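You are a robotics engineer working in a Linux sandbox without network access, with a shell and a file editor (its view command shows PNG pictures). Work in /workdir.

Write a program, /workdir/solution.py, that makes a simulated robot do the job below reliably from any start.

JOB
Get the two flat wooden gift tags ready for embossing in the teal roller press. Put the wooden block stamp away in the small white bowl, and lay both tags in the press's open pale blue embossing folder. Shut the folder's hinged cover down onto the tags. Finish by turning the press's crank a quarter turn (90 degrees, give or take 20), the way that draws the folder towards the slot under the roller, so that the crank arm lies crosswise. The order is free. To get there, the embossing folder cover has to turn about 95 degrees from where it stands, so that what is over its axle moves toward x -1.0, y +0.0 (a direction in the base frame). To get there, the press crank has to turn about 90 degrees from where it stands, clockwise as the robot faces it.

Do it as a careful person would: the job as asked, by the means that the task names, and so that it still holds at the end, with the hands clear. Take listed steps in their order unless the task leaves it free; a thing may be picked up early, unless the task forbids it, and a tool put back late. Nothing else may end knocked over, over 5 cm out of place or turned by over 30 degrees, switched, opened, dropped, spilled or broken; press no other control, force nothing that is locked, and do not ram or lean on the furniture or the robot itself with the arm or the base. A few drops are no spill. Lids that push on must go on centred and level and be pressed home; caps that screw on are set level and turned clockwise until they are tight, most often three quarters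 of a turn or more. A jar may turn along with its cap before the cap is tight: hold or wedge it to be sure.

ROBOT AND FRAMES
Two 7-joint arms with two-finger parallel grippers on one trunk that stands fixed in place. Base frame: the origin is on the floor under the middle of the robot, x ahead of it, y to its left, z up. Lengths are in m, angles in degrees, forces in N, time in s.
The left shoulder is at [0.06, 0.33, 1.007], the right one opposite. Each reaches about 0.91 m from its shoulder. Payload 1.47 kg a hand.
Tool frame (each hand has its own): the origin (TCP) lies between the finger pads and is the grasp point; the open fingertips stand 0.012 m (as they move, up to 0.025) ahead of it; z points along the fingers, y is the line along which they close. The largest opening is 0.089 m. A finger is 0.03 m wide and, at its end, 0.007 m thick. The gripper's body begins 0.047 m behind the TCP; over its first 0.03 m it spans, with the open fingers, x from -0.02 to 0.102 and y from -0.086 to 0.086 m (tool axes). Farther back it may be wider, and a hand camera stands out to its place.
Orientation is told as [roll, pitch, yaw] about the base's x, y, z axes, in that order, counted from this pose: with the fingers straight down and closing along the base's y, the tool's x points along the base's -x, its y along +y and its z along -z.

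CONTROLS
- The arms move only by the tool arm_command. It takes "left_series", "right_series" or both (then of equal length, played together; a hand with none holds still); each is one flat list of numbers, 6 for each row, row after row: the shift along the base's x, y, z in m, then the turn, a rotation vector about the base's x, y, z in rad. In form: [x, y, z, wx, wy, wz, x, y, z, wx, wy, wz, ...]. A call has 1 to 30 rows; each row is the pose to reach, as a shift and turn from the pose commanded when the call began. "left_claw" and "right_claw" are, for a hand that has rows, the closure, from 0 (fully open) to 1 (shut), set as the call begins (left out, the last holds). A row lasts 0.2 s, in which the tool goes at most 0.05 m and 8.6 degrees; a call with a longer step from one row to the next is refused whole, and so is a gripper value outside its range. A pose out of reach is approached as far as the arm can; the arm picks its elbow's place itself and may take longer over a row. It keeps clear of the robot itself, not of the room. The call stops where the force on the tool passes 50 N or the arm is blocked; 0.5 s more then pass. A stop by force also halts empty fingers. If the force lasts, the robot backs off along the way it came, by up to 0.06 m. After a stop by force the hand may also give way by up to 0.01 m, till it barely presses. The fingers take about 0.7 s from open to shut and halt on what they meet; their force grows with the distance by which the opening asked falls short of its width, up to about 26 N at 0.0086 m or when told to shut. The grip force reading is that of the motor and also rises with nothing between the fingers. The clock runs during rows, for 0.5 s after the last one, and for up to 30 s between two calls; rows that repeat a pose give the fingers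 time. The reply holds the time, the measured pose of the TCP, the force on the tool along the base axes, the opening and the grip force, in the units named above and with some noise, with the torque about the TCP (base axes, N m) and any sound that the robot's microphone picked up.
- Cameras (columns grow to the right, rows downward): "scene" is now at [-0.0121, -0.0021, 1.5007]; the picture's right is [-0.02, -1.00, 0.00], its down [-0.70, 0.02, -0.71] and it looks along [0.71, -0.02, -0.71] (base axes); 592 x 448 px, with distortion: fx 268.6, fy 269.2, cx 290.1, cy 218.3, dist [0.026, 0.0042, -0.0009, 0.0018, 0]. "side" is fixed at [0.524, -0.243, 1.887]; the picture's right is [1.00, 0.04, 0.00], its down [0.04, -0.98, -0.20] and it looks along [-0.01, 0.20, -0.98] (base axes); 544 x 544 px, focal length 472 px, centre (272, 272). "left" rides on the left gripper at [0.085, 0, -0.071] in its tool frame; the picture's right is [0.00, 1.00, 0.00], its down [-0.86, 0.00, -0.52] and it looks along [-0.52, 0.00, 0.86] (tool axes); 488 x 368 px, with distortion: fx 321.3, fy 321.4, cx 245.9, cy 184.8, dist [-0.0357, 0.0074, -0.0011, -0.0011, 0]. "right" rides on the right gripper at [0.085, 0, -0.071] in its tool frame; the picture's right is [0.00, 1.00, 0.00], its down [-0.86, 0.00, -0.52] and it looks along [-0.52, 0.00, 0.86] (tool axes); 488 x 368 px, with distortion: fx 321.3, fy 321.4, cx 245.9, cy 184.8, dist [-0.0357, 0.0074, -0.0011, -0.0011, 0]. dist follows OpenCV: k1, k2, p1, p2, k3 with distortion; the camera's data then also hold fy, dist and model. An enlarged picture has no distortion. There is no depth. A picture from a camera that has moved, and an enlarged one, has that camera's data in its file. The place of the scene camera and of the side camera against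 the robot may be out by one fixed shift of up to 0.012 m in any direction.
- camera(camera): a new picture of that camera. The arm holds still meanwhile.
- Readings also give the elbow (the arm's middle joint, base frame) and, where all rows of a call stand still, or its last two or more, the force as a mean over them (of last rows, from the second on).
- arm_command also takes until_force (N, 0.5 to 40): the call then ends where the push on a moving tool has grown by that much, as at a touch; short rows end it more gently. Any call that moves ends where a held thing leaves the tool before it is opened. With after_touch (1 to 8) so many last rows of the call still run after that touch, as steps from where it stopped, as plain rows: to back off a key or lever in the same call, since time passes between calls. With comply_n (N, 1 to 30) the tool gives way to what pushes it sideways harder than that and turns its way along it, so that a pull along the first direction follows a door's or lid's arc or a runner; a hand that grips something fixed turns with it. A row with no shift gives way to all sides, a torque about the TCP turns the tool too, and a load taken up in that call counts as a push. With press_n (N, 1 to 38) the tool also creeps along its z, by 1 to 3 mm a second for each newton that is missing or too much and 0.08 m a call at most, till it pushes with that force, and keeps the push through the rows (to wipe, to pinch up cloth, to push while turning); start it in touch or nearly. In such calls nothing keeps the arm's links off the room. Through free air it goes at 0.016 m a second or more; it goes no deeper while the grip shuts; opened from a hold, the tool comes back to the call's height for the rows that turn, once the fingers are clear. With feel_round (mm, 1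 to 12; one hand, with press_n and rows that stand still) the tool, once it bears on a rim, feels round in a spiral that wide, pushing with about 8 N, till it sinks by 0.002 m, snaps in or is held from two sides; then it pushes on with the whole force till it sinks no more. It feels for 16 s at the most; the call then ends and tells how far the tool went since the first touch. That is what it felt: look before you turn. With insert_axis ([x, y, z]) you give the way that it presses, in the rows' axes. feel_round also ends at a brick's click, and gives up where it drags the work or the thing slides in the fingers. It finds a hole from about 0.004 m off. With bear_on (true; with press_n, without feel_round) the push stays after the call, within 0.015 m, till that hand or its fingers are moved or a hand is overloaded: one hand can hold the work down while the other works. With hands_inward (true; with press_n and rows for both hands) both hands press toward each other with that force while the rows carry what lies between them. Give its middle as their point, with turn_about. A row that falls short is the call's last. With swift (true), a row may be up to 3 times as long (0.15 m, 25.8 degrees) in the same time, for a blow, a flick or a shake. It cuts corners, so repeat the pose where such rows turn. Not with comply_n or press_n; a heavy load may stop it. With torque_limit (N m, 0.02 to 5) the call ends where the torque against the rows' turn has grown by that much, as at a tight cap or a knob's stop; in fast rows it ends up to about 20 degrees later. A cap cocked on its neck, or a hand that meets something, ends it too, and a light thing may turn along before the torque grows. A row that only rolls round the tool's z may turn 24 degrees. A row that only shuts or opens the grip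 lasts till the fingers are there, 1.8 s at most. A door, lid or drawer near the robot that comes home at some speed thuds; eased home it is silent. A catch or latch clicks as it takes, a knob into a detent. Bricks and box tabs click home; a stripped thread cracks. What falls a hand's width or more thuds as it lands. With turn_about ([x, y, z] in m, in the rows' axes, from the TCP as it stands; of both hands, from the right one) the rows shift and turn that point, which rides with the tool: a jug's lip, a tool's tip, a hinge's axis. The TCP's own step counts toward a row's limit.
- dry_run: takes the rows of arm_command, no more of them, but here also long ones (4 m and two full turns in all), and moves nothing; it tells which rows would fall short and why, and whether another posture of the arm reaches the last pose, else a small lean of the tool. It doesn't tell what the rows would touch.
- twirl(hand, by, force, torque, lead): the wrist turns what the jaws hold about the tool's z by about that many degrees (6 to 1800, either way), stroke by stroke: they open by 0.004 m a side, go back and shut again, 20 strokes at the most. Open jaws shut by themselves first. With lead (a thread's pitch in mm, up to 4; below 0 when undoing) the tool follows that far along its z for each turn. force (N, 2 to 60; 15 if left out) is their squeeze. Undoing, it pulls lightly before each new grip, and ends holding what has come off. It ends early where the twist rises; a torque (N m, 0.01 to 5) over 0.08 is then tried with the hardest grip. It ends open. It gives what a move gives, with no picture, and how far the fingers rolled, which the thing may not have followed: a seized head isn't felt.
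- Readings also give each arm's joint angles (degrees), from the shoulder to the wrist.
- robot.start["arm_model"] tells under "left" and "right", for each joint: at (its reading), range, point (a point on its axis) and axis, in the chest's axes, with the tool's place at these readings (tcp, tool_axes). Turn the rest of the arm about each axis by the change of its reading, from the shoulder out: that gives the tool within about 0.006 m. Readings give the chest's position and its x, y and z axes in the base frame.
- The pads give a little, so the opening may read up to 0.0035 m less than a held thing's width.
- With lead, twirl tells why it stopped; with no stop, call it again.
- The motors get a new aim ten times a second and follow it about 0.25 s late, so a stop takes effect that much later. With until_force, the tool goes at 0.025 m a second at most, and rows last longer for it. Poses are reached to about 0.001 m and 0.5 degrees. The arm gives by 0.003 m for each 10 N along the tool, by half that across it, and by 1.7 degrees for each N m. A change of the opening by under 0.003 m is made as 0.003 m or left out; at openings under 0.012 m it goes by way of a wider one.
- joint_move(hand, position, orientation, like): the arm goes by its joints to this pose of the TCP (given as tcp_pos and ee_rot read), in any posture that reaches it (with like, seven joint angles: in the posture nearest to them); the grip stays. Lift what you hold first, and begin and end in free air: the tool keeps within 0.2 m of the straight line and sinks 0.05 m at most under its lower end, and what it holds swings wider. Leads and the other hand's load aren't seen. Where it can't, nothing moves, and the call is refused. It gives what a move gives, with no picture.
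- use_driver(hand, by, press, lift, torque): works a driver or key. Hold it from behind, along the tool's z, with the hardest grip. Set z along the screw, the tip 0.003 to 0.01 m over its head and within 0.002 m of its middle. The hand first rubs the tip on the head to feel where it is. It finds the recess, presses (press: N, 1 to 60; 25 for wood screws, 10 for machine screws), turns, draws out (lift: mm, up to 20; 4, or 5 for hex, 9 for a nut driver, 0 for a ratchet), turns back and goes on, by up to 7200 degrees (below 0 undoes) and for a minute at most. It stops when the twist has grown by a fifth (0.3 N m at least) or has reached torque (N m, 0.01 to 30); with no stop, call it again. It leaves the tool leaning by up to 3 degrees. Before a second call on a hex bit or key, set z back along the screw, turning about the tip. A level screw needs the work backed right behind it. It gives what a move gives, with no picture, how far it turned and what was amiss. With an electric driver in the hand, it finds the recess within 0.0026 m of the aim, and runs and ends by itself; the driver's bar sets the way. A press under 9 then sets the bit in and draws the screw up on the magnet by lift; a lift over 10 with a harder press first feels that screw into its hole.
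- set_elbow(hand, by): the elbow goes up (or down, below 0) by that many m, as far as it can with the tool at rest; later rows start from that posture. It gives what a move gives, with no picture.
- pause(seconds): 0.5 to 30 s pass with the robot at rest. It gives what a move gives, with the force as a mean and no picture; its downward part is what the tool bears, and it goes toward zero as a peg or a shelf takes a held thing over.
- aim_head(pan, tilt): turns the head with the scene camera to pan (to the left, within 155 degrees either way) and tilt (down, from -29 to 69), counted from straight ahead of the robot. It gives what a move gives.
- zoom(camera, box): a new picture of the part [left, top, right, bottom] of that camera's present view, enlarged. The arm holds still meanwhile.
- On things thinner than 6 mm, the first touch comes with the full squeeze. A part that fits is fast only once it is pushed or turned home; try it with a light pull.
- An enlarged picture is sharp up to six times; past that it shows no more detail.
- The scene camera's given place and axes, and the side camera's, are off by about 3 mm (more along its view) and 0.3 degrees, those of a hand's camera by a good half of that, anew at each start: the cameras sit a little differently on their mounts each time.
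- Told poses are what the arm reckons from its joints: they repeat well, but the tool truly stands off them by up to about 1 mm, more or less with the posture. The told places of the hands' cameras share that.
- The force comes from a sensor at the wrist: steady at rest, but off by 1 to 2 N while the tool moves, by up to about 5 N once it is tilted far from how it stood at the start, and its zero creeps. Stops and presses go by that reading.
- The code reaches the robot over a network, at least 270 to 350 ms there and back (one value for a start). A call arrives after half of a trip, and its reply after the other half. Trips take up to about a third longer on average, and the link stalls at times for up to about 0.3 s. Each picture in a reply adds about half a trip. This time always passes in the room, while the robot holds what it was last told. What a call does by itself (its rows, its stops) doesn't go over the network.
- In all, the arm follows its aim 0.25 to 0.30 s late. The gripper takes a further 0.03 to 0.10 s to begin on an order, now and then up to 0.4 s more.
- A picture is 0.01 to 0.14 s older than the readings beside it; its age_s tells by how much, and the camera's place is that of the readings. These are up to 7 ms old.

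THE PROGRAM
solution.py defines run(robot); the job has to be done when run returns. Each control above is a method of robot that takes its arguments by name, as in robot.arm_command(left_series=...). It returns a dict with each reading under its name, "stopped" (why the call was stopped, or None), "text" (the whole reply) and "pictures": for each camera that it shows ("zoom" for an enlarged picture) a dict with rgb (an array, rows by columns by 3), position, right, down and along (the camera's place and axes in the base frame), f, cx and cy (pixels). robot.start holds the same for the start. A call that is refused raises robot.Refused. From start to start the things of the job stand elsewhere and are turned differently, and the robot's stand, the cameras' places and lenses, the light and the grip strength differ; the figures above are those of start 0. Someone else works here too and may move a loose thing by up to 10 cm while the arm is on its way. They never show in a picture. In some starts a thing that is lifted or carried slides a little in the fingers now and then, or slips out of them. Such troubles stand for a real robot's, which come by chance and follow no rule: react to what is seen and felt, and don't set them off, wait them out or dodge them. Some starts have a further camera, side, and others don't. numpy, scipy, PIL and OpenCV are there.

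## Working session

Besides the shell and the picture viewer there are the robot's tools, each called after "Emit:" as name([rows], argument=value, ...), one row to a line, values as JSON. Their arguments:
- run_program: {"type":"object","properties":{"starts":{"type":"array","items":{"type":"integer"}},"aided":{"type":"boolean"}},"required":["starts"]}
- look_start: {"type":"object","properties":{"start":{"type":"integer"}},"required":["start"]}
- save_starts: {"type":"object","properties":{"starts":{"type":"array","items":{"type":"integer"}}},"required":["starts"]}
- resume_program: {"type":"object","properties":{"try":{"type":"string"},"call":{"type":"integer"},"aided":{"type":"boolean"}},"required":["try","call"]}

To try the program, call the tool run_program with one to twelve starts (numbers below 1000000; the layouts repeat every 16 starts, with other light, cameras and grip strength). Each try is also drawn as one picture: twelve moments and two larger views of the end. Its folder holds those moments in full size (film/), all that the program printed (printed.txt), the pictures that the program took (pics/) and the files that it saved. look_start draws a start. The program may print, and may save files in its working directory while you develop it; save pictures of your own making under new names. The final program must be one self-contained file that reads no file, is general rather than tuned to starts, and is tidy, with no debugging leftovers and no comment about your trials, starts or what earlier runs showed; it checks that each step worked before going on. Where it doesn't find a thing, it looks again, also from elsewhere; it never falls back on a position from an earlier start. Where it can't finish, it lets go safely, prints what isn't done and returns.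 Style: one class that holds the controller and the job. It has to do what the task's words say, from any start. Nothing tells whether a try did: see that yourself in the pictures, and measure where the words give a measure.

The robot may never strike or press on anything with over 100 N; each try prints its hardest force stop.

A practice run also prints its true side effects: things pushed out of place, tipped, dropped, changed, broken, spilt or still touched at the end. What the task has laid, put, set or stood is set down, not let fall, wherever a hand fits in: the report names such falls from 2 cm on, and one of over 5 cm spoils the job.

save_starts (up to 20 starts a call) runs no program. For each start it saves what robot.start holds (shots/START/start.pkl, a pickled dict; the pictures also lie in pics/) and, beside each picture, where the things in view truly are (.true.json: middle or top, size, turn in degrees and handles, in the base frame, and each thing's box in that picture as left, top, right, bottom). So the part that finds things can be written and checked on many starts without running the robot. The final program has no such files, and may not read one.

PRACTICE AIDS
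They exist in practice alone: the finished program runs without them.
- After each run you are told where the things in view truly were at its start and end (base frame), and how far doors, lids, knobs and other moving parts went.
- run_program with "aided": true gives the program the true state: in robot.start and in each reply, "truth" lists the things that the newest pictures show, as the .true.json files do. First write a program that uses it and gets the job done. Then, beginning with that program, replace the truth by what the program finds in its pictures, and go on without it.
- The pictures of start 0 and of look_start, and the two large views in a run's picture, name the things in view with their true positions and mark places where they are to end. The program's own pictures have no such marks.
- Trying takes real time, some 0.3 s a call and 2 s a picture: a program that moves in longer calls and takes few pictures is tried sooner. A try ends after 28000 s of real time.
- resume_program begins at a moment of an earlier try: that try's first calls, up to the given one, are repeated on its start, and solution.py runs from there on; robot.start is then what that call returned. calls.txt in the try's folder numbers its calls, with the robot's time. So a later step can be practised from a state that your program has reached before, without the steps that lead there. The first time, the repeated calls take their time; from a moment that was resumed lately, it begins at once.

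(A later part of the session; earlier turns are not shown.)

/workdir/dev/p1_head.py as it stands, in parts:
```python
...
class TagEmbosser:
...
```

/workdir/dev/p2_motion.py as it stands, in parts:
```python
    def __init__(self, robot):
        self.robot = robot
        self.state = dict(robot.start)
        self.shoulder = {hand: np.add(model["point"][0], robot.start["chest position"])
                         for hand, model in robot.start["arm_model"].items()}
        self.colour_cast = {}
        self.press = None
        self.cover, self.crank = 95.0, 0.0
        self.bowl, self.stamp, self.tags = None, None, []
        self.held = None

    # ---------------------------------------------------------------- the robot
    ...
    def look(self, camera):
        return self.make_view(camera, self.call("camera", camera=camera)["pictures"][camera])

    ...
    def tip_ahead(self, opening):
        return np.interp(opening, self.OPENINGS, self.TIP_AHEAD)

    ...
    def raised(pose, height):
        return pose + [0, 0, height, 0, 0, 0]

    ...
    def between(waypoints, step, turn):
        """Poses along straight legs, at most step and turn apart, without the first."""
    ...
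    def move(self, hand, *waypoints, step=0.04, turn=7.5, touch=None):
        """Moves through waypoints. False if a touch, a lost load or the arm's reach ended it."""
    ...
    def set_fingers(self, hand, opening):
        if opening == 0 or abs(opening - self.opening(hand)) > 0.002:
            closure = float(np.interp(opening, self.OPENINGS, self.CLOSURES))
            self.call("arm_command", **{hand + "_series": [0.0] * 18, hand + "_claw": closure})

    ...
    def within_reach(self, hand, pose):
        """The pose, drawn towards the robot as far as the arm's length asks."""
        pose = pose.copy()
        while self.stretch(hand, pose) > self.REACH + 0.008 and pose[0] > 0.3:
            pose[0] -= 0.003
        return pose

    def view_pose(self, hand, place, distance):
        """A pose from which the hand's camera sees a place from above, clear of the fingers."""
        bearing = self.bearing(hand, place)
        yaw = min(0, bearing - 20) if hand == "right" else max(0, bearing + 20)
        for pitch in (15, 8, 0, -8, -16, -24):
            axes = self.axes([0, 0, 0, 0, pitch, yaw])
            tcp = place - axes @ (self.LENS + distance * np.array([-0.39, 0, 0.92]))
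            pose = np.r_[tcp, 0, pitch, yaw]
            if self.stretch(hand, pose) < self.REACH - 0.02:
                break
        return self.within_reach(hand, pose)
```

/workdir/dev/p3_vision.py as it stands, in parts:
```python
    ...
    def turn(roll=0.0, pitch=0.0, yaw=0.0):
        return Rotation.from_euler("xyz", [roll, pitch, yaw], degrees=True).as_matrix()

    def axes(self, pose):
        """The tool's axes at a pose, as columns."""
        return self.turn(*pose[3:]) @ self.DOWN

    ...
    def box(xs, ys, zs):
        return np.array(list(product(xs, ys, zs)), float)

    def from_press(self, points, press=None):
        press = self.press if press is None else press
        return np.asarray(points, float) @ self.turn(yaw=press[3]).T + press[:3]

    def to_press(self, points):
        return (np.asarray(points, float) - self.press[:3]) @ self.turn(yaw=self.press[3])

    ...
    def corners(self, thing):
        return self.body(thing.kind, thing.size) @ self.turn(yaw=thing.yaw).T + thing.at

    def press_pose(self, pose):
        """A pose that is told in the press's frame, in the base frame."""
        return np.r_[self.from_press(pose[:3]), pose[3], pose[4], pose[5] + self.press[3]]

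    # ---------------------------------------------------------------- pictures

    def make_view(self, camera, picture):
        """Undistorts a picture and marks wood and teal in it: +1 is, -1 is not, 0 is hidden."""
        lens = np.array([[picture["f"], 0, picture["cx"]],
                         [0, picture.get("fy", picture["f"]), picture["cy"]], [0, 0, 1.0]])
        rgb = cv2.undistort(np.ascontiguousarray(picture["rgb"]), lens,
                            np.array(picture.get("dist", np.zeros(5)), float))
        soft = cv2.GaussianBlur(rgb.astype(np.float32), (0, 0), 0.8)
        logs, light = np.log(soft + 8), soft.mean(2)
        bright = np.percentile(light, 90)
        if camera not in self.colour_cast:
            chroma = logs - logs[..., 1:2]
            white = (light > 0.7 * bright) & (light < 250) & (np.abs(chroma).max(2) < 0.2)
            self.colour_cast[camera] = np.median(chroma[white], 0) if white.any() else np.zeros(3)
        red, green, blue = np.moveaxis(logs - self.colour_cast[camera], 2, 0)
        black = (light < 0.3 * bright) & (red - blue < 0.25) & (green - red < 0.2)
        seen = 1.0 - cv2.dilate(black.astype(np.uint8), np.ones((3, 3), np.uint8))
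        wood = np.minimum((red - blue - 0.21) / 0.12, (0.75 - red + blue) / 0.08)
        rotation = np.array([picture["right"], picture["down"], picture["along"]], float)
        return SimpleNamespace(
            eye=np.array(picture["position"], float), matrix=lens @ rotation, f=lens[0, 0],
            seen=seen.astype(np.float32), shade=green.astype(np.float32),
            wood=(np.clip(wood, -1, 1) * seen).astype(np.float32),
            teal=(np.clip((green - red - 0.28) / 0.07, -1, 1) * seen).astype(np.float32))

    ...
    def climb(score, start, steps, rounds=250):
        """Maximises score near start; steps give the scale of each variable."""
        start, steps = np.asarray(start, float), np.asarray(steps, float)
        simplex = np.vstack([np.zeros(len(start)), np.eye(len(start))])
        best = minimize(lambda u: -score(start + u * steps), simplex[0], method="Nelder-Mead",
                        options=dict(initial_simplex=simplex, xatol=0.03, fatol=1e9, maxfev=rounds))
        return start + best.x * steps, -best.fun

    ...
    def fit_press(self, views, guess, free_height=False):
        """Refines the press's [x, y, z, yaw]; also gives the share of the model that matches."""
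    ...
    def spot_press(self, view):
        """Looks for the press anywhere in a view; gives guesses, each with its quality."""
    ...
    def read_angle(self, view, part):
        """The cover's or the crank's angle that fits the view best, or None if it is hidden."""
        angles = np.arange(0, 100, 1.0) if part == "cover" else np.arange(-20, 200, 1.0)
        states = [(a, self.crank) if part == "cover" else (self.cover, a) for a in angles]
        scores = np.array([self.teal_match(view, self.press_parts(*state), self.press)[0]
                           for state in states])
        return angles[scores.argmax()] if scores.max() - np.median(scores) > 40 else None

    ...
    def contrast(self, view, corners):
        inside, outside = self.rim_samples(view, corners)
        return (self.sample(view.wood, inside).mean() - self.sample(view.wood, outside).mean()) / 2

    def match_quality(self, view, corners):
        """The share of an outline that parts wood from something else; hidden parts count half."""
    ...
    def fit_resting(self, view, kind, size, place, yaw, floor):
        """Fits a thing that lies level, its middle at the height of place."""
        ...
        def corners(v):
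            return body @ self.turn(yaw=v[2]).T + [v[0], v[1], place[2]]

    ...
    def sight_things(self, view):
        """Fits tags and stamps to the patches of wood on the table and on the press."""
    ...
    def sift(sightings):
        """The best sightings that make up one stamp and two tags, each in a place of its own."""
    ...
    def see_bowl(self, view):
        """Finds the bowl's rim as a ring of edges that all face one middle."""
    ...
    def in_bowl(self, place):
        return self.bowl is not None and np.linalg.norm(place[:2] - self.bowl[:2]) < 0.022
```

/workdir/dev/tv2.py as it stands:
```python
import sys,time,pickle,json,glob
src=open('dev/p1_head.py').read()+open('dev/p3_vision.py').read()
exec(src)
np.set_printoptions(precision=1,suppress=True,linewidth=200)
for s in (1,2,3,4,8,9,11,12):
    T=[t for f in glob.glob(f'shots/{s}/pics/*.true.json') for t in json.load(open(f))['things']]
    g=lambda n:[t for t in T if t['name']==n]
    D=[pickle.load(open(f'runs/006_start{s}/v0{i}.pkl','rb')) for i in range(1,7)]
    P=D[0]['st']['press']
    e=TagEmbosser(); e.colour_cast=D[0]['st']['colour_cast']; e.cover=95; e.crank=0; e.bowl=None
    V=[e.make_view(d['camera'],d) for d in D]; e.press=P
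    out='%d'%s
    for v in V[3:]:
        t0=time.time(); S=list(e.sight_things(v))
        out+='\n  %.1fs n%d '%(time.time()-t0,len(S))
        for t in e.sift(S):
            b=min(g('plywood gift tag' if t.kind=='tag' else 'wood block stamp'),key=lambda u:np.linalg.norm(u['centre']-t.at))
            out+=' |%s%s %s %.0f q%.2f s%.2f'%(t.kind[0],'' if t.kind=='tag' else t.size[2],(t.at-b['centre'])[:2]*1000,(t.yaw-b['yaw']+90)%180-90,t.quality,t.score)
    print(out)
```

```bash
cd /workdir; python3 - <<'EOF'
v=open('dev/p3_vision.py').read()
old='''        seen = 1.0 - cv2.dilate(black.astype(np.uint8), np.ones((3, 3), np.uint8))
'''
new='''        _, blobs = cv2.connectedComponents(black.astype(np.uint8))
        fingers = black & np.isin(blobs, blobs[[0, -1]])
        seen = 1.0 - cv2.dilate(fingers.astype(np.uint8), np.ones((3, 3), np.uint8))
'''
assert old in v
open('dev/p3_vision.py','w').write(v.replace(old,new))
m=open('dev/p2_motion.py').read()
m=m.replace("        self.bowl, self.stamp, self.tags = None, None, []\n        self.held = None\n",
"        self.watch_bias = np.zeros(4)\n        self.bowl, self.things, self.held = None, [], None\n")
m=m.replace('''        yaw = min(0, bearing - 20) if hand == "right" else max(0, bearing + 20)''','''        yaw = bearing - 45 if hand == "right" else bearing + 45''')
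m=m.rstrip('\n')+'''

    # ---------------------------------------------------------------- keeping clear

    def hand_points(self, opening):
        """Points on the gripper's underside and flanks, in the tool's frame."""
        tip, half = self.tip_ahead(opening), opening / 2
        knuckle = np.interp(opening, self.OPENINGS, self.KNUCKLE_OUT)
        slabs = ((-0.015, 0.015, half, half + 0.007, tip),
                 (-0.015, 0.015, half, half + 0.015, tip - 0.011),
                 (-0.01, 0.01, half, (half + 0.02 + knuckle) / 2, tip - 0.038),
                 (-0.01, 0.01, half, knuckle, tip - 0.063),
                 (-0.025, 0.025, 0, 0.052, -0.04), (0.07, 0.106, 0, 0.014, -0.055),
                 (-0.058, 0.038, 0, 0.02, -0.068), (-0.038, 0.038, 0, 0.052, -0.09),
                 (-0.058, 0.05, 0, 0.052, -0.13), (-0.045, 0.045, 0, 0.045, -0.19))

        def ticks(low, high):
            return np.linspace(low, high, 2 + int((high - low) / 0.014))

        side = np.vstack([self.box(ticks(x0, x1), ticks(y0, y1), [z]) for x0, x1, y0, y1, z in slabs])
        return np.vstack([side, side * [1, -1, 1]])

    def terrain(self, points, margin, spare=None):
        """Height of the highest thing within margin of each point; spare is left out."""
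        x, y, _ = self.to_press(points).T
        tops = np.zeros(len(points))
        for x0, x1, y0, y1, top in self.PRESS_BLOCKS + self.COVER_BLOCKS * (self.cover > 20):
            over = (x > x0 - margin) & (x < x1 + margin) & (y > y0 - margin) & (y < y1 + margin)
            tops[over] = np.maximum(tops[over], top)
        tops += self.press[2]
        if self.bowl is not None:
            over = np.linalg.norm((points - self.bowl)[:, :2], axis=1) < self.BOWL_RADIUS + margin
            tops[over] = np.maximum(tops[over], self.press[2] + self.BOWL_HEIGHT)
        for thing in self.things:
            if thing is not spare:
                local = np.abs((points - thing.at) @ self.turn(yaw=thing.yaw))
                over = (local[:, :2] < thing.size[:2] / 2 + margin).all(1)
                tops[over] = np.maximum(tops[over], thing.at[2] + thing.size[2] / 2)
        return tops

    def headroom(self, pose, shape, margin, spare=None):
        """How far a shape, told in the tool's frame, could sink from a pose."""
        points = shape @ self.axes(pose).T + pose[:3]
        return (points[:, 2] - self.terrain(points, margin, spare)).min()

    def route(self, hand, goal):
        """The lowest way to a pose on which the empty hand passes over everything."""
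        start, shape = self.pose(hand), self.hand_points(self.opening(hand))
        needed = min(0.02, *(self.headroom(pose, shape, 0.012) - 0.002 for pose in (start, goal)))
        for height in self.press[2] + np.arange(0.04, 0.28, 0.03):
            route = [self.within_reach(hand, self.raised(pose, max(0, height - pose[2])))
                     for pose in (start, goal)] + [goal]
            if all(self.headroom(pose, shape, 0.012) >= needed
                   for pose in self.between([start, *route], 0.012, 8)):
                break
        return route

    def travel(self, hand, goal):
        """Takes the empty hand to a pose; if the arm is caught in a posture, by way of its first."""
        if not self.move(hand, *self.route(hand, goal)):
            self.reset_arm(hand)
            if not self.move(hand, *self.route(hand, goal)):
                raise RuntimeError(f"the {hand} hand can't get to {goal[:3].round(2)}")

    def reset_arm(self, hand):
        """Lifts the empty hand well clear and returns the arm to its posture at the start."""
        start, pose = self.robot.start, self.pose(hand)
        pose[2] = max(pose[2], self.press[2] + 0.3)
        self.move(hand, self.within_reach(hand, pose))
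        place = np.multiply(self.REST[:3], [1, 1 if hand == "right" else -1, 1])
        self.call("joint_move", hand=hand, position=place.tolist(),
                  orientation=[0, 0, self.REST[5] * (1 if hand == "right" else -1)],
                  like=start[hand + "_joint angles"])

'''
open('dev/p2_motion.py','w').write(m)
EOF
cat > dev/p4_job.py <<'EOF'
    # ---------------------------------------------------------------- finding things

    def find_press(self):
        """Spots the press from afar, then measures it from two close views."""
        pictures = self.robot.start["pictures"]
        views = [self.make_view(camera, picture) for camera, picture in pictures.items()]
        for pan in (0, -40, 40, 0):
            guesses = [guess for view in views for guess in self.spot_press(view)]
            for self.press, quality in sorted(guesses, key=lambda guess: -guess[1])[:3]:
                if quality > 0.4 and self.measure_press():
                    return
            self.call("aim_head", pan=pan, tilt=45)
            views = [self.look(camera) for camera in ("scene", "left", "right")]
        raise RuntimeError("the press is not to be seen")

    def measure_press(self):
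        self.travel("right", self.REST)
        views = []
        for pose in self.WATCH_POSES:
            self.travel("left", self.within_reach("left", self.press_pose(pose)))
            views.append(self.look("left"))
            self.press, quality = self.fit_press(views, self.press, free_height=len(views) > 1)
        self.watch_bias = self.fit_press(views[1:], self.press)[0] - self.press
        return quality > 0.55

    def check_press(self):
        """Follows the press if it has been moved."""
        view = self.look("left")
        seen, quality = self.fit_press([view], self.press + self.watch_bias)
        shift = seen - self.watch_bias - self.press
        if quality < 0.4 or np.linalg.norm(shift[:2]) > 0.008 or abs(shift[3]) > 3:
            self.press = max([(seen, quality), *self.spot_press(view)], key=lambda g: g[1])[0]
            if not self.measure_press():
                raise RuntimeError("the press has gone out of sight")

    def survey(self):
        """Looks at place after place until the bowl, the stamp and both tags are plainly seen."""
        sightings, bowl = [], None
        for place in self.SEARCH_PLACES:
            distance = 0.27 if place[2] else 0.34
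            self.travel("right", self.view_pose("right", self.from_press(place), distance))
            self.set_fingers("right", self.WIDE)
            view = self.look("right")
            if (seen := self.see_bowl(view)) is not None:
                self.bowl = bowl = seen
            sightings += self.sight_things(view)
            self.things = self.sift(sightings)
            if bowl is not None and sum(thing.quality > 0.88 for thing in self.things) == 3:
                break
        return bowl is not None and len(self.things) == 3

    def find_again(self, thing):
        """Updates a thing from the hand's present view; gives how far it was off, or None."""
        view = self.look("right")
        seen = self.fit_resting(view, thing.kind, thing.size, thing.at, thing.yaw, thing.floor)
        if seen.quality < 0.9:
            others = [other.at for other in self.things if other is not thing]
            rivals = [new for new in self.sift([seen, *self.sight_things(view)])
                      if new.kind == thing.kind and new.quality > 0.75
                      and all(np.linalg.norm(new.at - at) > 0.03 for at in others)]
            if not rivals:
                return None
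            seen = rivals[0]
        turned = abs((seen.yaw - thing.yaw + 90) % 180 - 90)
        miss = np.linalg.norm(seen.at - thing.at) + 0.03 * np.radians(turned)
        vars(thing).update(vars(seen))
        return miss

    # ---------------------------------------------------------------- picking up

    def tip_pose(self, place, opening, lean, yaw):
        """The pose that has the fingertips about a place, their lowest corner level with it."""
        pose = np.r_[place, 0, lean, yaw]
        pose[:3] -= self.axes(pose)[:, 2] * self.tip_ahead(opening)
        return self.raised(pose, 0.015 * abs(np.sin(np.radians(lean))))

    def plan_grip(self, thing):
        """The plainest grip that is in reach and clear of everything else, or None."""
        is_tag = thing.kind == "tag"
        bearing, now = self.bearing("right", thing.at), self.pose("right")[5]
        options = []
        for quarter, lean, slide, (gap, margin) in product(
                range(0, 4, 1 + is_tag), range(-24, 25, 4),
                (0, -0.012, 0.012, -0.022, 0.022) if is_tag else (0, -0.008, 0.008),
                ((0.016, 0.006), (0.012, 0.004), (0.008, 0.002))):
            yaw = (thing.yaw + 90 * quarter - bearing + 22) % 360 + bearing - 382
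            width = thing.size[1 - quarter % 2]
            cost = (abs(lean) * (0.25 if is_tag else 0.08) + abs(slide) * 90 - margin * 500
                    + width * 100 + (abs(yaw - now) + abs(yaw + 30)) / 150)
            if yaw > max(bearing - 320, -285) and abs(lean) <= (12 if is_tag else 24):
                options.append((cost, yaw, lean, slide, width, width + gap, margin))
        level = thing.floor if is_tag else thing.at[2] + thing.size[2] / 2 - 0.015
        for _, yaw, lean, slide, width, opening, margin in sorted(options):
            place = np.r_[thing.at[:2], level] + self.turn(yaw=yaw)[:, 0] * slide
            pose = self.tip_pose(place, opening, lean, yaw)
            if (max(self.stretch("right", self.raised(pose, h)) for h in (0, 0.03)) < self.REACH
                    and self.headroom(pose, self.hand_points(opening), margin, thing) > -0.0005):
                return SimpleNamespace(pose=pose, opening=opening, width=width)
        return None

    def approach(self, thing):
        """Closes in on a thing, looking at every stage; gives the grip, or None if there is none."""
        near, arrived = False, False
        for _ in range(7):
            grip = self.plan_grip(thing)
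            if grip is None or arrived:
                return grip
            height = 0.012 + thing.size[2] if near else 0.08
            if abs(grip.opening - self.opening("right")) > 0.002:
                self.travel("right", self.within_reach("right", self.raised(grip.pose, 0.08)))
                self.set_fingers("right", grip.opening)
            self.travel("right", self.within_reach("right", self.raised(grip.pose, height)))
            miss = self.find_again(thing)
            if miss is None:
                return None
            arrived, near = near and miss < 0.004, miss < 0.015
        return None

    def pick_up(self, thing):
        grip = self.approach(thing)
        if grip is None:
            return False
        self.move("right", self.raised(grip.pose, 0.008 if thing.kind == "tag" else 0.018))
        if thing.kind == "tag":
            self.move("right", self.raised(grip.pose, -0.007), step=0.002, touch=3)
            growth = self.tip_ahead(grip.width) - self.tip_ahead(grip.opening)
            self.move("right", self.raised(self.pose("right"), growth - 0.0003))
        else:
            self.move("right", grip.pose, step=0.005, touch=4)
        self.set_fingers("right", 0)
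        pose = self.pose("right")
        if abs(self.opening("right") - grip.width) > (0.004 if thing.kind == "tag" else 0.009):
            self.let_go(grip.opening)
            return False
        shape = (self.corners(thing) - pose[:3]) @ self.axes(pose)
        shape[:, 1] -= (shape[:, 1].min() + shape[:, 1].max()) / 2
        self.things = [other for other in self.things if other is not thing]
        self.held = SimpleNamespace(shape=shape, width=self.opening("right"), lean=pose[4],
                                    sole=thing.at[2] - thing.size[2] / 2 - thing.floor)
        return True

    def holding(self):
        if self.held and abs(self.opening("right") - self.held.width) > 0.012:
            self.held = None
        return self.held is not None

    def let_go(self, opening):
        self.set_fingers("right", opening)
        self.held = None
        self.move("right", self.raised(self.pose("right"), 0.03), step=0.01)

    # ---------------------------------------------------------------- carrying

    def skim(self, waypoints):
        """Poses along waypoints, each raised just enough for hand and load to pass."""
        shape = np.vstack([self.hand_points(self.held.width),
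                           self.held.shape + [0, 0, self.held.sole]])
        poses = np.array([waypoints[0], *self.between(waypoints, 0.015, 7)])
        lifts = maximum_filter1d([0.014 - self.headroom(p, shape, 0.012) + p[2] for p in poses], 3)
        poses[:, 2] = lifts
        return poses

    def carry(self, goal):
        """Takes the load low over the table to above a pose, round the other things."""
        start = self.pose("right")
        ways = []
        for x, y in product((-0.1, -0.05, 0, 0.05), np.arange(-0.56, -0.26, 0.04)):
            place = self.from_press([x, y, 0])
            yaw = min(goal[5], self.bearing("right", place) - 22)
            via = np.r_[place[:2], start[2], 0, start[4], yaw]
            poses = self.skim([start, via, goal])
            steps = np.linalg.norm(np.diff(poses[:, :2], axis=0), axis=1)
            cost = steps.sum() + 0.3 * (poses[:, 2] - self.press[2]).sum() / 10
            cost += 20 * max(0, max(self.stretch("right", p) for p in poses) - self.REACH)
            for thing in self.things:
                apart = np.linalg.norm(poses[1:, :2] - thing.at[:2], axis=1)
                cost += 80 * steps @ np.clip(0.09 - apart, 0, None)
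            ways.append((cost, poses))
        poses = min(ways, key=lambda way: way[0])[1]
        return (self.move("right", poses[0], step=0.006) and self.holding()
                and self.move("right", *poses[1:]) and self.holding())

    def check_load(self, view):
        """Measures how the load sits between the fingers now."""
        pose, shape = self.pose("right"), self.held.shape
        tip = np.array([0, 0, self.tip_ahead(self.held.width)])

        def slid(values):
            return (shape - tip) @ self.turn(pitch=values[1]).T + tip + [values[0], 0, 0]

        def placed(values):
            return slid(values) @ self.axes(pose).T + pose[:3]

        values, _ = self.climb(lambda v: self.contrast(view, placed(v)), [0, 0], [0.004, 4])
        if self.match_quality(view, placed(values)) > 0.65:
            self.held.shape = slid(values)

    def load_pose(self, place, roll, pitch, yaw):
        """The pose that sets the load down with its middle over a place."""
        pose = np.r_[0, 0, 0, roll, pitch, yaw]
        points = self.held.shape @ self.axes(pose).T
        middle = (points.min(0) + points.max(0)) / 2
        pose[:3] = place - [middle[0], middle[1], points[:, 2].min() - self.held.sole]
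        return pose

    def set_down(self, pose, gap):
        """Lowers the load till it bears and opens by gap; False if it bore on something higher."""
        above = np.r_[pose[:2], self.pose("right")[2], pose[3:]]
        self.move("right", above, step=0.02)
        self.move("right", self.raised(pose, -0.008), step=0.003, touch=2.5)
        if not self.holding():
            return False
        if self.pose("right")[2] > pose[2] + 0.016:
            self.move("right", above, step=0.01)
            return False
        self.let_go(self.held.width + gap)
        return True

    def put_aside(self):
        """Sets down whatever is still held on the nearest free patch of table."""
        if not self.holding():
            return
        pose = self.pose("right")
        places = self.from_press(self.box((-0.09, -0.03, 0.03), np.arange(-0.6, -0.28, 0.05), [0]))
        crowding = self.terrain(places, 0.06) - self.press[2]
        place = places[np.argmin(crowding * 1000 + np.linalg.norm(places - pose[:3], axis=1))]
        goal = self.load_pose(place, 0, self.held.lean, min(pose[5], -45))
        self.carry(goal)
        if self.holding() and not self.set_down(goal, 0.012) and self.holding():
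            self.move("right", self.raised(self.pose("right"), -0.15), step=0.004, touch=2.5)
            self.let_go(self.held.width + 0.012)

    # ---------------------------------------------------------------- the job

    def stow_stamp(self, stamp):
        if not self.pick_up(stamp):
            return
        for _ in range(3):
            yaw = min(self.pose("right")[5], self.bearing("right", self.bowl) - 30)
            short = self.turn(yaw=yaw)[:, 0] * 0.03
            if not self.carry(self.load_pose(self.bowl + short, 0, self.held.lean, yaw)):
                return
            view = self.look("right")
            self.check_load(view)
            bowl = self.see_bowl(view)
            if bowl is None:
                return
            moved, self.bowl = np.linalg.norm(bowl - self.bowl), bowl
            floor = np.r_[bowl[:2], self.press[2] + self.BOWL_FLOOR]
            if moved < 0.02 and self.set_down(self.load_pose(floor, 0, self.held.lean, yaw), 0.012):
                return
            if not self.holding():
                return

    def in_folder(self, tag):
        offsets = np.abs(self.to_press(self.corners(tag)) - self.FOLDER)
        return bool((offsets[:, :2] < self.FOLDER_HALF + 0.002).all())

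    def free_slot(self):
        """The middle of a free half of the folder, in the press's frame, or None."""
        spans = [self.to_press(self.corners(thing))[:, 1] - self.FOLDER[1]
                 for thing in self.things if thing.floor > self.press[2] + 0.02]
        for y in (0.022, 0.026, -0.046, -0.049, -0.052):
            if all(span.min() > y + 0.041 or span.max() < y - 0.041 for span in spans):
                return self.FOLDER + [-0.006, y, 0]
        return None

    def plan_laying(self, slot):
        """The most nearly level way to lay the held tag in a slot."""
        shape = self.hand_points(self.held.width + 0.008)
        options = []
        for roll, pitch in product((0, 3, 6, 9), range(-16, 5, 2)):
            pose = self.load_pose(self.from_press(slot), roll, pitch, self.press[3])
            stretch = max(self.stretch("right", self.raised(pose, h)) for h in (0, 0.03))
            cramped = sum(self.headroom(pose, shape, margin) < -0.004 for margin in (0.002, 0.007))
            options.append((roll + abs(pitch - self.held.lean) + 15 * cramped
                            + 3000 * max(0, stretch - self.REACH), pose))
        return min(options, key=lambda option: option[0])[1]

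    def lay_tag(self, tag):
        if not self.pick_up(tag):
            return
        slot = self.free_slot()
        if slot is not None and self.carry(self.plan_laying(slot)):
            self.check_load(self.look("right"))
            self.set_down(self.plan_laying(slot), 0.008)

    def fill_folder(self):
        """Stows the stamp and lays the tags, one thing at a time, until a survey finds all done."""
        for _ in range(14):
            self.check_press()
            if not self.survey():
                continue
            stamp, *tags = sorted(self.things, key=lambda thing: thing.kind)
            loose = [tag for tag in tags if not self.in_folder(tag)]
            if loose and self.free_slot() is None:
                loose = [tag for tag in tags if tag.floor > self.press[2] + 0.02]
            if not self.in_bowl(stamp.at):
                self.stow_stamp(stamp)
            elif loose:
                self.lay_tag(min(loose, key=lambda tag: (self.plan_grip(tag) is None,
                                                         -self.to_press(tag.at)[1])))
            else:
                return
            self.put_aside()
        raise RuntimeError("the stamp and the tags could not all be found and placed")

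    def cover_pose(self, angle, back=0.0):
        """The pose that has the cover's free edge loosely between the fingertips."""
        roll = np.interp(angle, [10, 70, 95], [60, 35, 28])
        depth = np.interp(angle, [5, 30], [0.008, 0.014])
        edge = self.HINGE + self.turn(pitch=angle) @ [depth / 2 - self.COVER_LENGTH, -0.04, 0]
        pose = np.r_[edge, roll, 0, -90]
        ahead = depth / 2 * np.cos(np.radians(roll - 90 + angle)) - self.tip_ahead(0.026)
        pose[:3] += self.axes(pose)[:, 2] * (ahead - back)
        return self.press_pose(pose)

    def shut_cover(self):
        for _ in range(4):
            self.check_press()
            angle = self.read_angle(self.look("left"), "cover")
            if angle is not None and angle < 12:
                self.cover = angle
                return
            if angle is not None and abs(angle - self.cover) > 7:
                self.cover = angle
            self.travel("right", self.cover_pose(self.cover, 0.06))
            self.set_fingers("right", 0.026)
            if self.move("right", self.cover_pose(self.cover), step=0.005, touch=4):
                arc = [self.cover_pose(a) for a in np.linspace(self.cover, 6, 30)[1:]]
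                self.move("right", *arc, touch=6)
            pose = self.pose("right")
            away = np.r_[self.turn(yaw=self.press[3]) @ [-0.03, 0, 0.005], 0, 0, 0]
            self.move("right", pose + away, step=0.005)
            self.move("right", self.raised(pose + away, 0.14))
            self.reset_arm("right")
        raise RuntimeError("the cover does not stay shut")

    def crank_pose(self, angle, back=0.0):
        """The pose that has the crank's handle loosely between the fingers."""
        handle = self.CRANK_AXIS + self.turn(roll=angle) @ [0, 0, self.CRANK_RADIUS]
        pose = np.r_[handle, 0.7 * angle - 15, 0, 0]
        pose[:3] -= self.axes(pose)[:, 2] * (0.005 + back)
        return self.press_pose(pose)

    def turn_crank(self):
        for _ in range(4):
            self.travel("left", self.within_reach("left", self.press_pose(self.WATCH_POSES[0])))
            angle = self.read_angle(self.look("left"), "crank")
            if angle is not None and abs(angle - self.crank) > 5:
                self.crank = angle
            if angle is not None and abs(angle - 90) < 12:
                return
            end = 96 if self.crank < 90 else 84
            self.travel("left", self.crank_pose(self.crank, 0.08))
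            self.set_fingers("left", 0.05)
            if self.move("left", self.crank_pose(self.crank), step=0.01, touch=5):
                self.set_fingers("left", 0.029)
                for self.crank in np.linspace(self.crank, end, 5)[1:]:
                    if not self.move("left", self.crank_pose(self.crank), step=0.004, touch=25):
                        break
                self.set_fingers("left", 0.045)
            self.move("left", self.crank_pose(self.crank, 0.09), step=0.015)
        raise RuntimeError("the crank does not stand crosswise")

    def run(self):
        steps = [("find the press", self.find_press),
                 ("put the stamp in the bowl and the tags in the folder", self.fill_folder),
                 ("shut the cover", self.shut_cover), ("turn the crank", self.turn_crank)]
        try:
            while steps:
                steps[0][1]()
                steps.pop(0)
            print("Done: stamp in the bowl, tags under the cover, crank crosswise.")
        except (RuntimeError, self.robot.Refused) as trouble:
            print(f"Stopped, as {trouble}. Not done:", "; ".join(name for name, _ in steps))
            self.put_aside()


def run(robot):
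    TagEmbosser(robot).run()
EOF
cat > dev/hooks.py <<'EOF'


# ======== dev hooks ========
import pickle as _pk, time as _tm, traceback as _tb
_L=open('log.txt','w')
def _log(*a): print(*a,file=_L,flush=True)
def _f(x):
    if isinstance(x,SimpleNamespace):
        if hasattr(x,'matrix'): return 'view'
        if hasattr(x,'kind'): return '<%s %s y%.0f q%.2f h%.3f>'%(x.kind,np.round(x.at,4),x.yaw,x.quality,x.size[2])
        if hasattr(x,'shape'): return '<held c%s w%.4f>'%(np.round((x.shape.min(0)+x.shape.max(0))/2,4),x.width)
        return str({k:_f(v) for k,v in vars(x).items()})
    if isinstance(x,(list,tuple)): return '['+', '.join(_f(v) for v in x)+']'
    if isinstance(x,np.ndarray): return str(np.round(x,4).tolist())
    if isinstance(x,float): return '%.4f'%x
    return str(x)
np.set_printoptions(suppress=True,linewidth=200)
class Dev(TagEmbosser):
    n=0; k=0
    def call(self,control,**a):
        self.k+=1
        try: rep=super().call(control,**a)
        except self.robot.Refused as e:
            _log('  REFUSED',control,e); raise
        if control in('arm_command','joint_move'):
            h=a.get('hand') or ('left' if 'left_series' in a else 'right')
            extra=[l for l in rep['text'].split('\n') if ':' not in l[:45] or 'sound' in l or 'hear' in l or 'stopped' in l]
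            extra=[l[:190] for l in extra if 'allow a turn' not in l and 'changed by as much' not in l]
            _log('    #%d %.1f %s n%d'%(self.k,rep['clock'],h[0],len(a.get(h+'_series',[]))//6),rep[h+'_tcp_pos'],rep[h+'_ee_rot'],'F',rep[h+'_ft_force'],'op',rep[h+'_opening'],'J',[int(j) for j in rep[h+'_joint angles']],'STOP' if rep['stopped'] else '',*extra)
        if control=='camera':
            self.n+=1; c=a['camera']
            st={k:getattr(self,k) for k in ('press','bowl','things','held','cover','crank','colour_cast')}
            _pk.dump(dict(rep['pictures'][c],camera=c,truth=rep.get('truth'),st=st,pose=self.pose(c) if c!='scene' else None,opening=rep.get(c+'_opening')),open('v%02d.pkl'%self.n,'wb'))
            T=rep.get('truth') or []
            _log('  #%d pic'%self.k,self.n,c,*['%s%s y%s t%s'%(t['name'][:4],t['centre'],t['yaw'],t['tilt']) for t in T if t['name'][:4] in('wood','plyw','bead')],*['%s=%s'%(t['name'][-5:],t['now']) for t in T if t['name'][-5:] in('cover','crank')])
        return rep
def _wrap(name,show=()):
    def f(self,*a,**k):
        t=_tm.process_time(); r=getattr(TagEmbosser,name)(self,*a,**k)
        _log(name,_f(list(a)),'->',_f(r),*['%s=%s'%(s,_f(getattr(self,s))) for s in show],'cpu%.1f'%(_tm.process_time()-t))
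        return r
    setattr(Dev,name,f)
for _n,_s in dict(measure_press=('press','watch_bias'),check_press=(),survey=('bowl','things'),find_again=(),approach=(),pick_up=('held',),carry=(),check_load=('held',),set_down=(),see_bowl=(),read_angle=(),free_slot=(),plan_laying=(),reset_arm=(),drag=(),fit_press=()).items():
    if hasattr(TagEmbosser,_n): _wrap(_n,_s)
def run(robot):
    d=Dev(robot)
    try: d.run()
    except Exception: _log(_tb.format_exc()); print(_tb.format_exc()[-600:])
    print('clock',d.state['clock'],'pics',d.n,'calls',d.k)
EOF
cat > dev/build.sh <<'EOF'
#!/bin/sh
cd /workdir
cat dev/p1_head.py > solution.py; echo >> solution.py
cat dev/p2_motion.py | sed '1{/^$/d}' >> solution.py; cat dev/p3_vision.py dev/p4_job.py >> solution.py
[ "$1" = final ] || cat dev/hooks.py >> solution.py
python3 -m py_compile solution.py
EOF
chmod +x dev/build.sh; dev/build.sh; python3 dev/tv2.py | grep -A2 '^3'
```

```text
3
  0.5s n26  |t [ 0.4 -0.2] 0 q1.00 s0.82 |t [ 0.6 -0.5] 0 q1.00 s0.77
  0.4s n23  |s0.019 [-2.8  0.6] 1 q1.00 s0.79 |t [-0.2 -1.1] -0 q1.00 s0.79 |t [-0.7 -0.4] 0 q0.73 s0.41
```

Emit:
run_program(starts=[0,3], aided=true)

```text
start 0: the program ran to its end; ended at 701 s after 370 calls; force stops 0; side effects: none; picture: runs/007_start0/film.png
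truly, at the start (base frame, m): wood block stamp middle [0.598, 0.035, 0.819], turned -90.0 degrees; bead dish middle [0.635, -0.44, 0.776], turned 100.0 degrees; plywood gift tag middle [0.474, -0.276, 0.761], turned 121.0 degrees; embossing folder top [0.608, 0.035, 0.806], turned -90.0 degrees; plywood gift tag middle [0.597, -0.171, 0.761], turned 161.0 degrees; embossing folder cover middle [0.68, 0.035, 0.876], turned to 95.0 degrees (shut 0.0, open 99.0); press crank middle [0.484, 0.15, 0.863], turned to 0.0 degrees (shut 0.0, open 360.0); press roller middle [0.61, 0.15, 0.831], turned to 0.0 degrees (shut 0.0, open 360.0); embossing press middle [0.61, 0.15, 0.819], turned -90.0 degrees; press bed middle [0.61, 0.035, 0.8], slid to 0.0 (shut 0.0, open 0.23)
truly, at the end (base frame, m): wood block stamp middle [0.634, -0.443, 0.778], turned -89.0 degrees; bead dish middle [0.635, -0.441, 0.776], turned 100.0 degrees; plywood gift tag middle [0.474, -0.276, 0.761], turned 121.0 degrees; embossing folder top [0.608, 0.035, 0.806], turned -90.0 degrees; plywood gift tag middle [0.605, 0.056, 0.807], turned -179.0 degrees; embossing folder cover middle [0.68, 0.035, 0.876], turned to 95.1 degrees (shut 0.0, open 99.0); press crank middle [0.484, 0.15, 0.863], turned to 0.0 degrees (shut 0.0, open 360.0); press roller middle [0.61, 0.15, 0.831], turned to 0.0 degrees (shut 0.0, open 360.0); press bed middle [0.61, 0.035, 0.8], slid to 0.0 (shut 0.0, open 0.23); embossing press middle [0.61, 0.15, 0.819], turned -90.0 degrees; cream card middle [0.79, -0.095, 0.76], its own corners [[0.718, -0.15, 0.76], [0.866, -0.145, 0.76], [0.862, -0.04, 0.76], [0.714, -0.045, 0.76]], 100% lying open; silicone mat middle [0.817, -0.434, 0.761], its own corners [[0.724,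 -0.384, 0.761], [0.767, -0.527, 0.761], [0.91, -0.483, 0.761], [0.866, -0.34, 0.761]], 100% lying open; crinkled foil piece middle [0.833, -0.386, 0.762], its own corners [[0.773, -0.331, 0.76], [0.8, -0.443, 0.764], [0.894, -0.439, 0.764], [0.866, -0.315, 0.761]], 100% lying open; white backing paper middle [0.845, -0.392, 0.763], its own corners [[0.784, -0.33, 0.761], [0.83, -0.422, 0.778], [0.905, -0.457, 0.767], [0.872, -0.31, 0.761]], 95% lying open; grid paper sheet middle [0.85, -0.398, 0.76], its own corners [[0.71, -0.182, 0.76], [0.71, -0.614, 0.76], [0.99, -0.614, 0.76], [0.99, -0.182, 0.76]], 100% lying open; printed backing paper middle [0.815, -0.498, 0.764], its own corners [[0.768, -0.489, 0.77], [0.769, -0.558, 0.761], [0.863, -0.556, 0.76], [0.862, -0.488, 0.77]], 77% lying open
truly, parts that move: embossing folder cover turns from 0 (shut) to 99 (open) degrees: 95 at the start, 95 to 95.1 on the way, 95.1 at the end; press crank turns from 0 (shut) to 360 (open) degrees: 0 at the start, 0 to 0 on the way, 0 at the end; press roller turns from 0 (shut) to 360 (open) degrees: 0 at the start, 0 to 0 on the way, 0 at the end; press bed slides from 0 (shut) to 230 (open) mm: 0 at the start, 0 to 0 on the way, 0 at the end; punch plunger slides from 0 (shut) to 16 (open) mm: -0 at the start, -0 to -0 on the way, -0 at the end; punch lever turns from -9 (shut) to 2 (open) degrees: -9 at the start, -9 to -9 on the way, -9 at the end
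Stopped, as the stamp and the tags could not all be found and placed. Not done: put the stamp in the bowl and the tags in the folder; shut the cover; turn the crank
clock 700.1 pics 162 calls 370

start 3: the program ran to its end; ended at 302 s after 157 calls; force stops 0; side effects: none; picture: runs/007_start3/film.png
truly, at the start (base frame, m): wood block stamp middle [0.648, 0.085, 0.819], turned -90.0 degrees; bead dish middle [0.552, -0.365, 0.776], turned -154.0 degrees; plywood gift tag middle [0.68, -0.09, 0.761], turned 0.0 degrees; embossing folder top [0.658, 0.085, 0.806], turned -90.0 degrees; plywood gift tag middle [0.587, -0.071, 0.761], turned -65.0 degrees; embossing folder cover middle [0.73, 0.085, 0.876], turned to 95.0 degrees (shut 0.0, open 99.0); press crank middle [0.534, 0.2, 0.863], turned to 0.0 degrees (shut 0.0, open 360.0)
truly, at the end (base frame, m): wood block stamp middle [0.553, -0.37, 0.779], turned -91.0 degrees; bead dish middle [0.552, -0.365, 0.776], turned -154.0 degrees; plywood gift tag middle [0.65, 0.037, 0.807], turned -180.0 degrees; embossing folder top [0.658, 0.085, 0.806], turned -90.0 degrees; plywood gift tag middle [0.651, 0.107, 0.808], turned 0.0 degrees; embossing folder cover middle [0.657, 0.085, 0.813], turned to 3.4 degrees (shut 0.0, open 99.0); press crank middle [0.534, 0.2, 0.863], turned to 0.0 degrees (shut 0.0, open 360.0); press roller middle [0.66, 0.2, 0.831], turned to 0.0 degrees (shut 0.0, open 360.0); embossing press middle [0.66, 0.2, 0.819], turned -90.0 degrees; press bed middle [0.66, 0.085, 0.8], slid to 0.0 (shut 0.0, open 0.23); punch plunger middle [0.809, 0.42, 0.8], slid to -0.0 (shut 0.0, open 0.016)
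truly, parts that move: embossing folder cover turns from 0 (shut) to 99 (open) degrees: 95 at the start, 3.4 to 95.1 on the way, 3.4 at the end; press crank turns from 0 (shut) to 360 (open) degrees: 0 at the start, 0 to 0 on the way, 0 at the end; press roller turns from 0 (shut) to 360 (open) degrees: 0 at the start, 0 to 0 on the way, 0 at the end; press bed slides from 0 (shut) to 230 (open) mm: 0 at the start, 0 to 0 on the way, 0 at the end; punch plunger slides from 0 (shut) to 16 (open) mm: -0 at the start, -0 to -0 on the way, -0 at the end; punch lever turns from -9 (shut) to 2 (open) degrees: -9 at the start, -9 to -9 on the way, -9 at the end
2, *(self.headroom(pose, shape, 0.012) - 0.002 for pose in (start, goal)))
                         ~~~~~~~~~~~~~^^^^^^^^^^^^^^^^^^^^
  File "solution.py", line 199, in headroom
    return (points[:, 2] - self.terrain(points, margin, spare)).min()
                           ~~~~~~~~~~~~^^^^^^^^^^^^^^^^^^^^^^^
  File "solution.py", line 182, in terrain
    for x0, x1, y0, y1, top in self.PRESS_BLOCKS + self.COVER_BLOCKS * (self.cover > 20):
                                                   ~~~~~~~~~~~~~~~~~~^~~~~~~~~~~~~~~~~~~
TypeError: can't multiply sequence by non-int of type 'numpy.bool'

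clock 301.1 pics 55 calls 157
```

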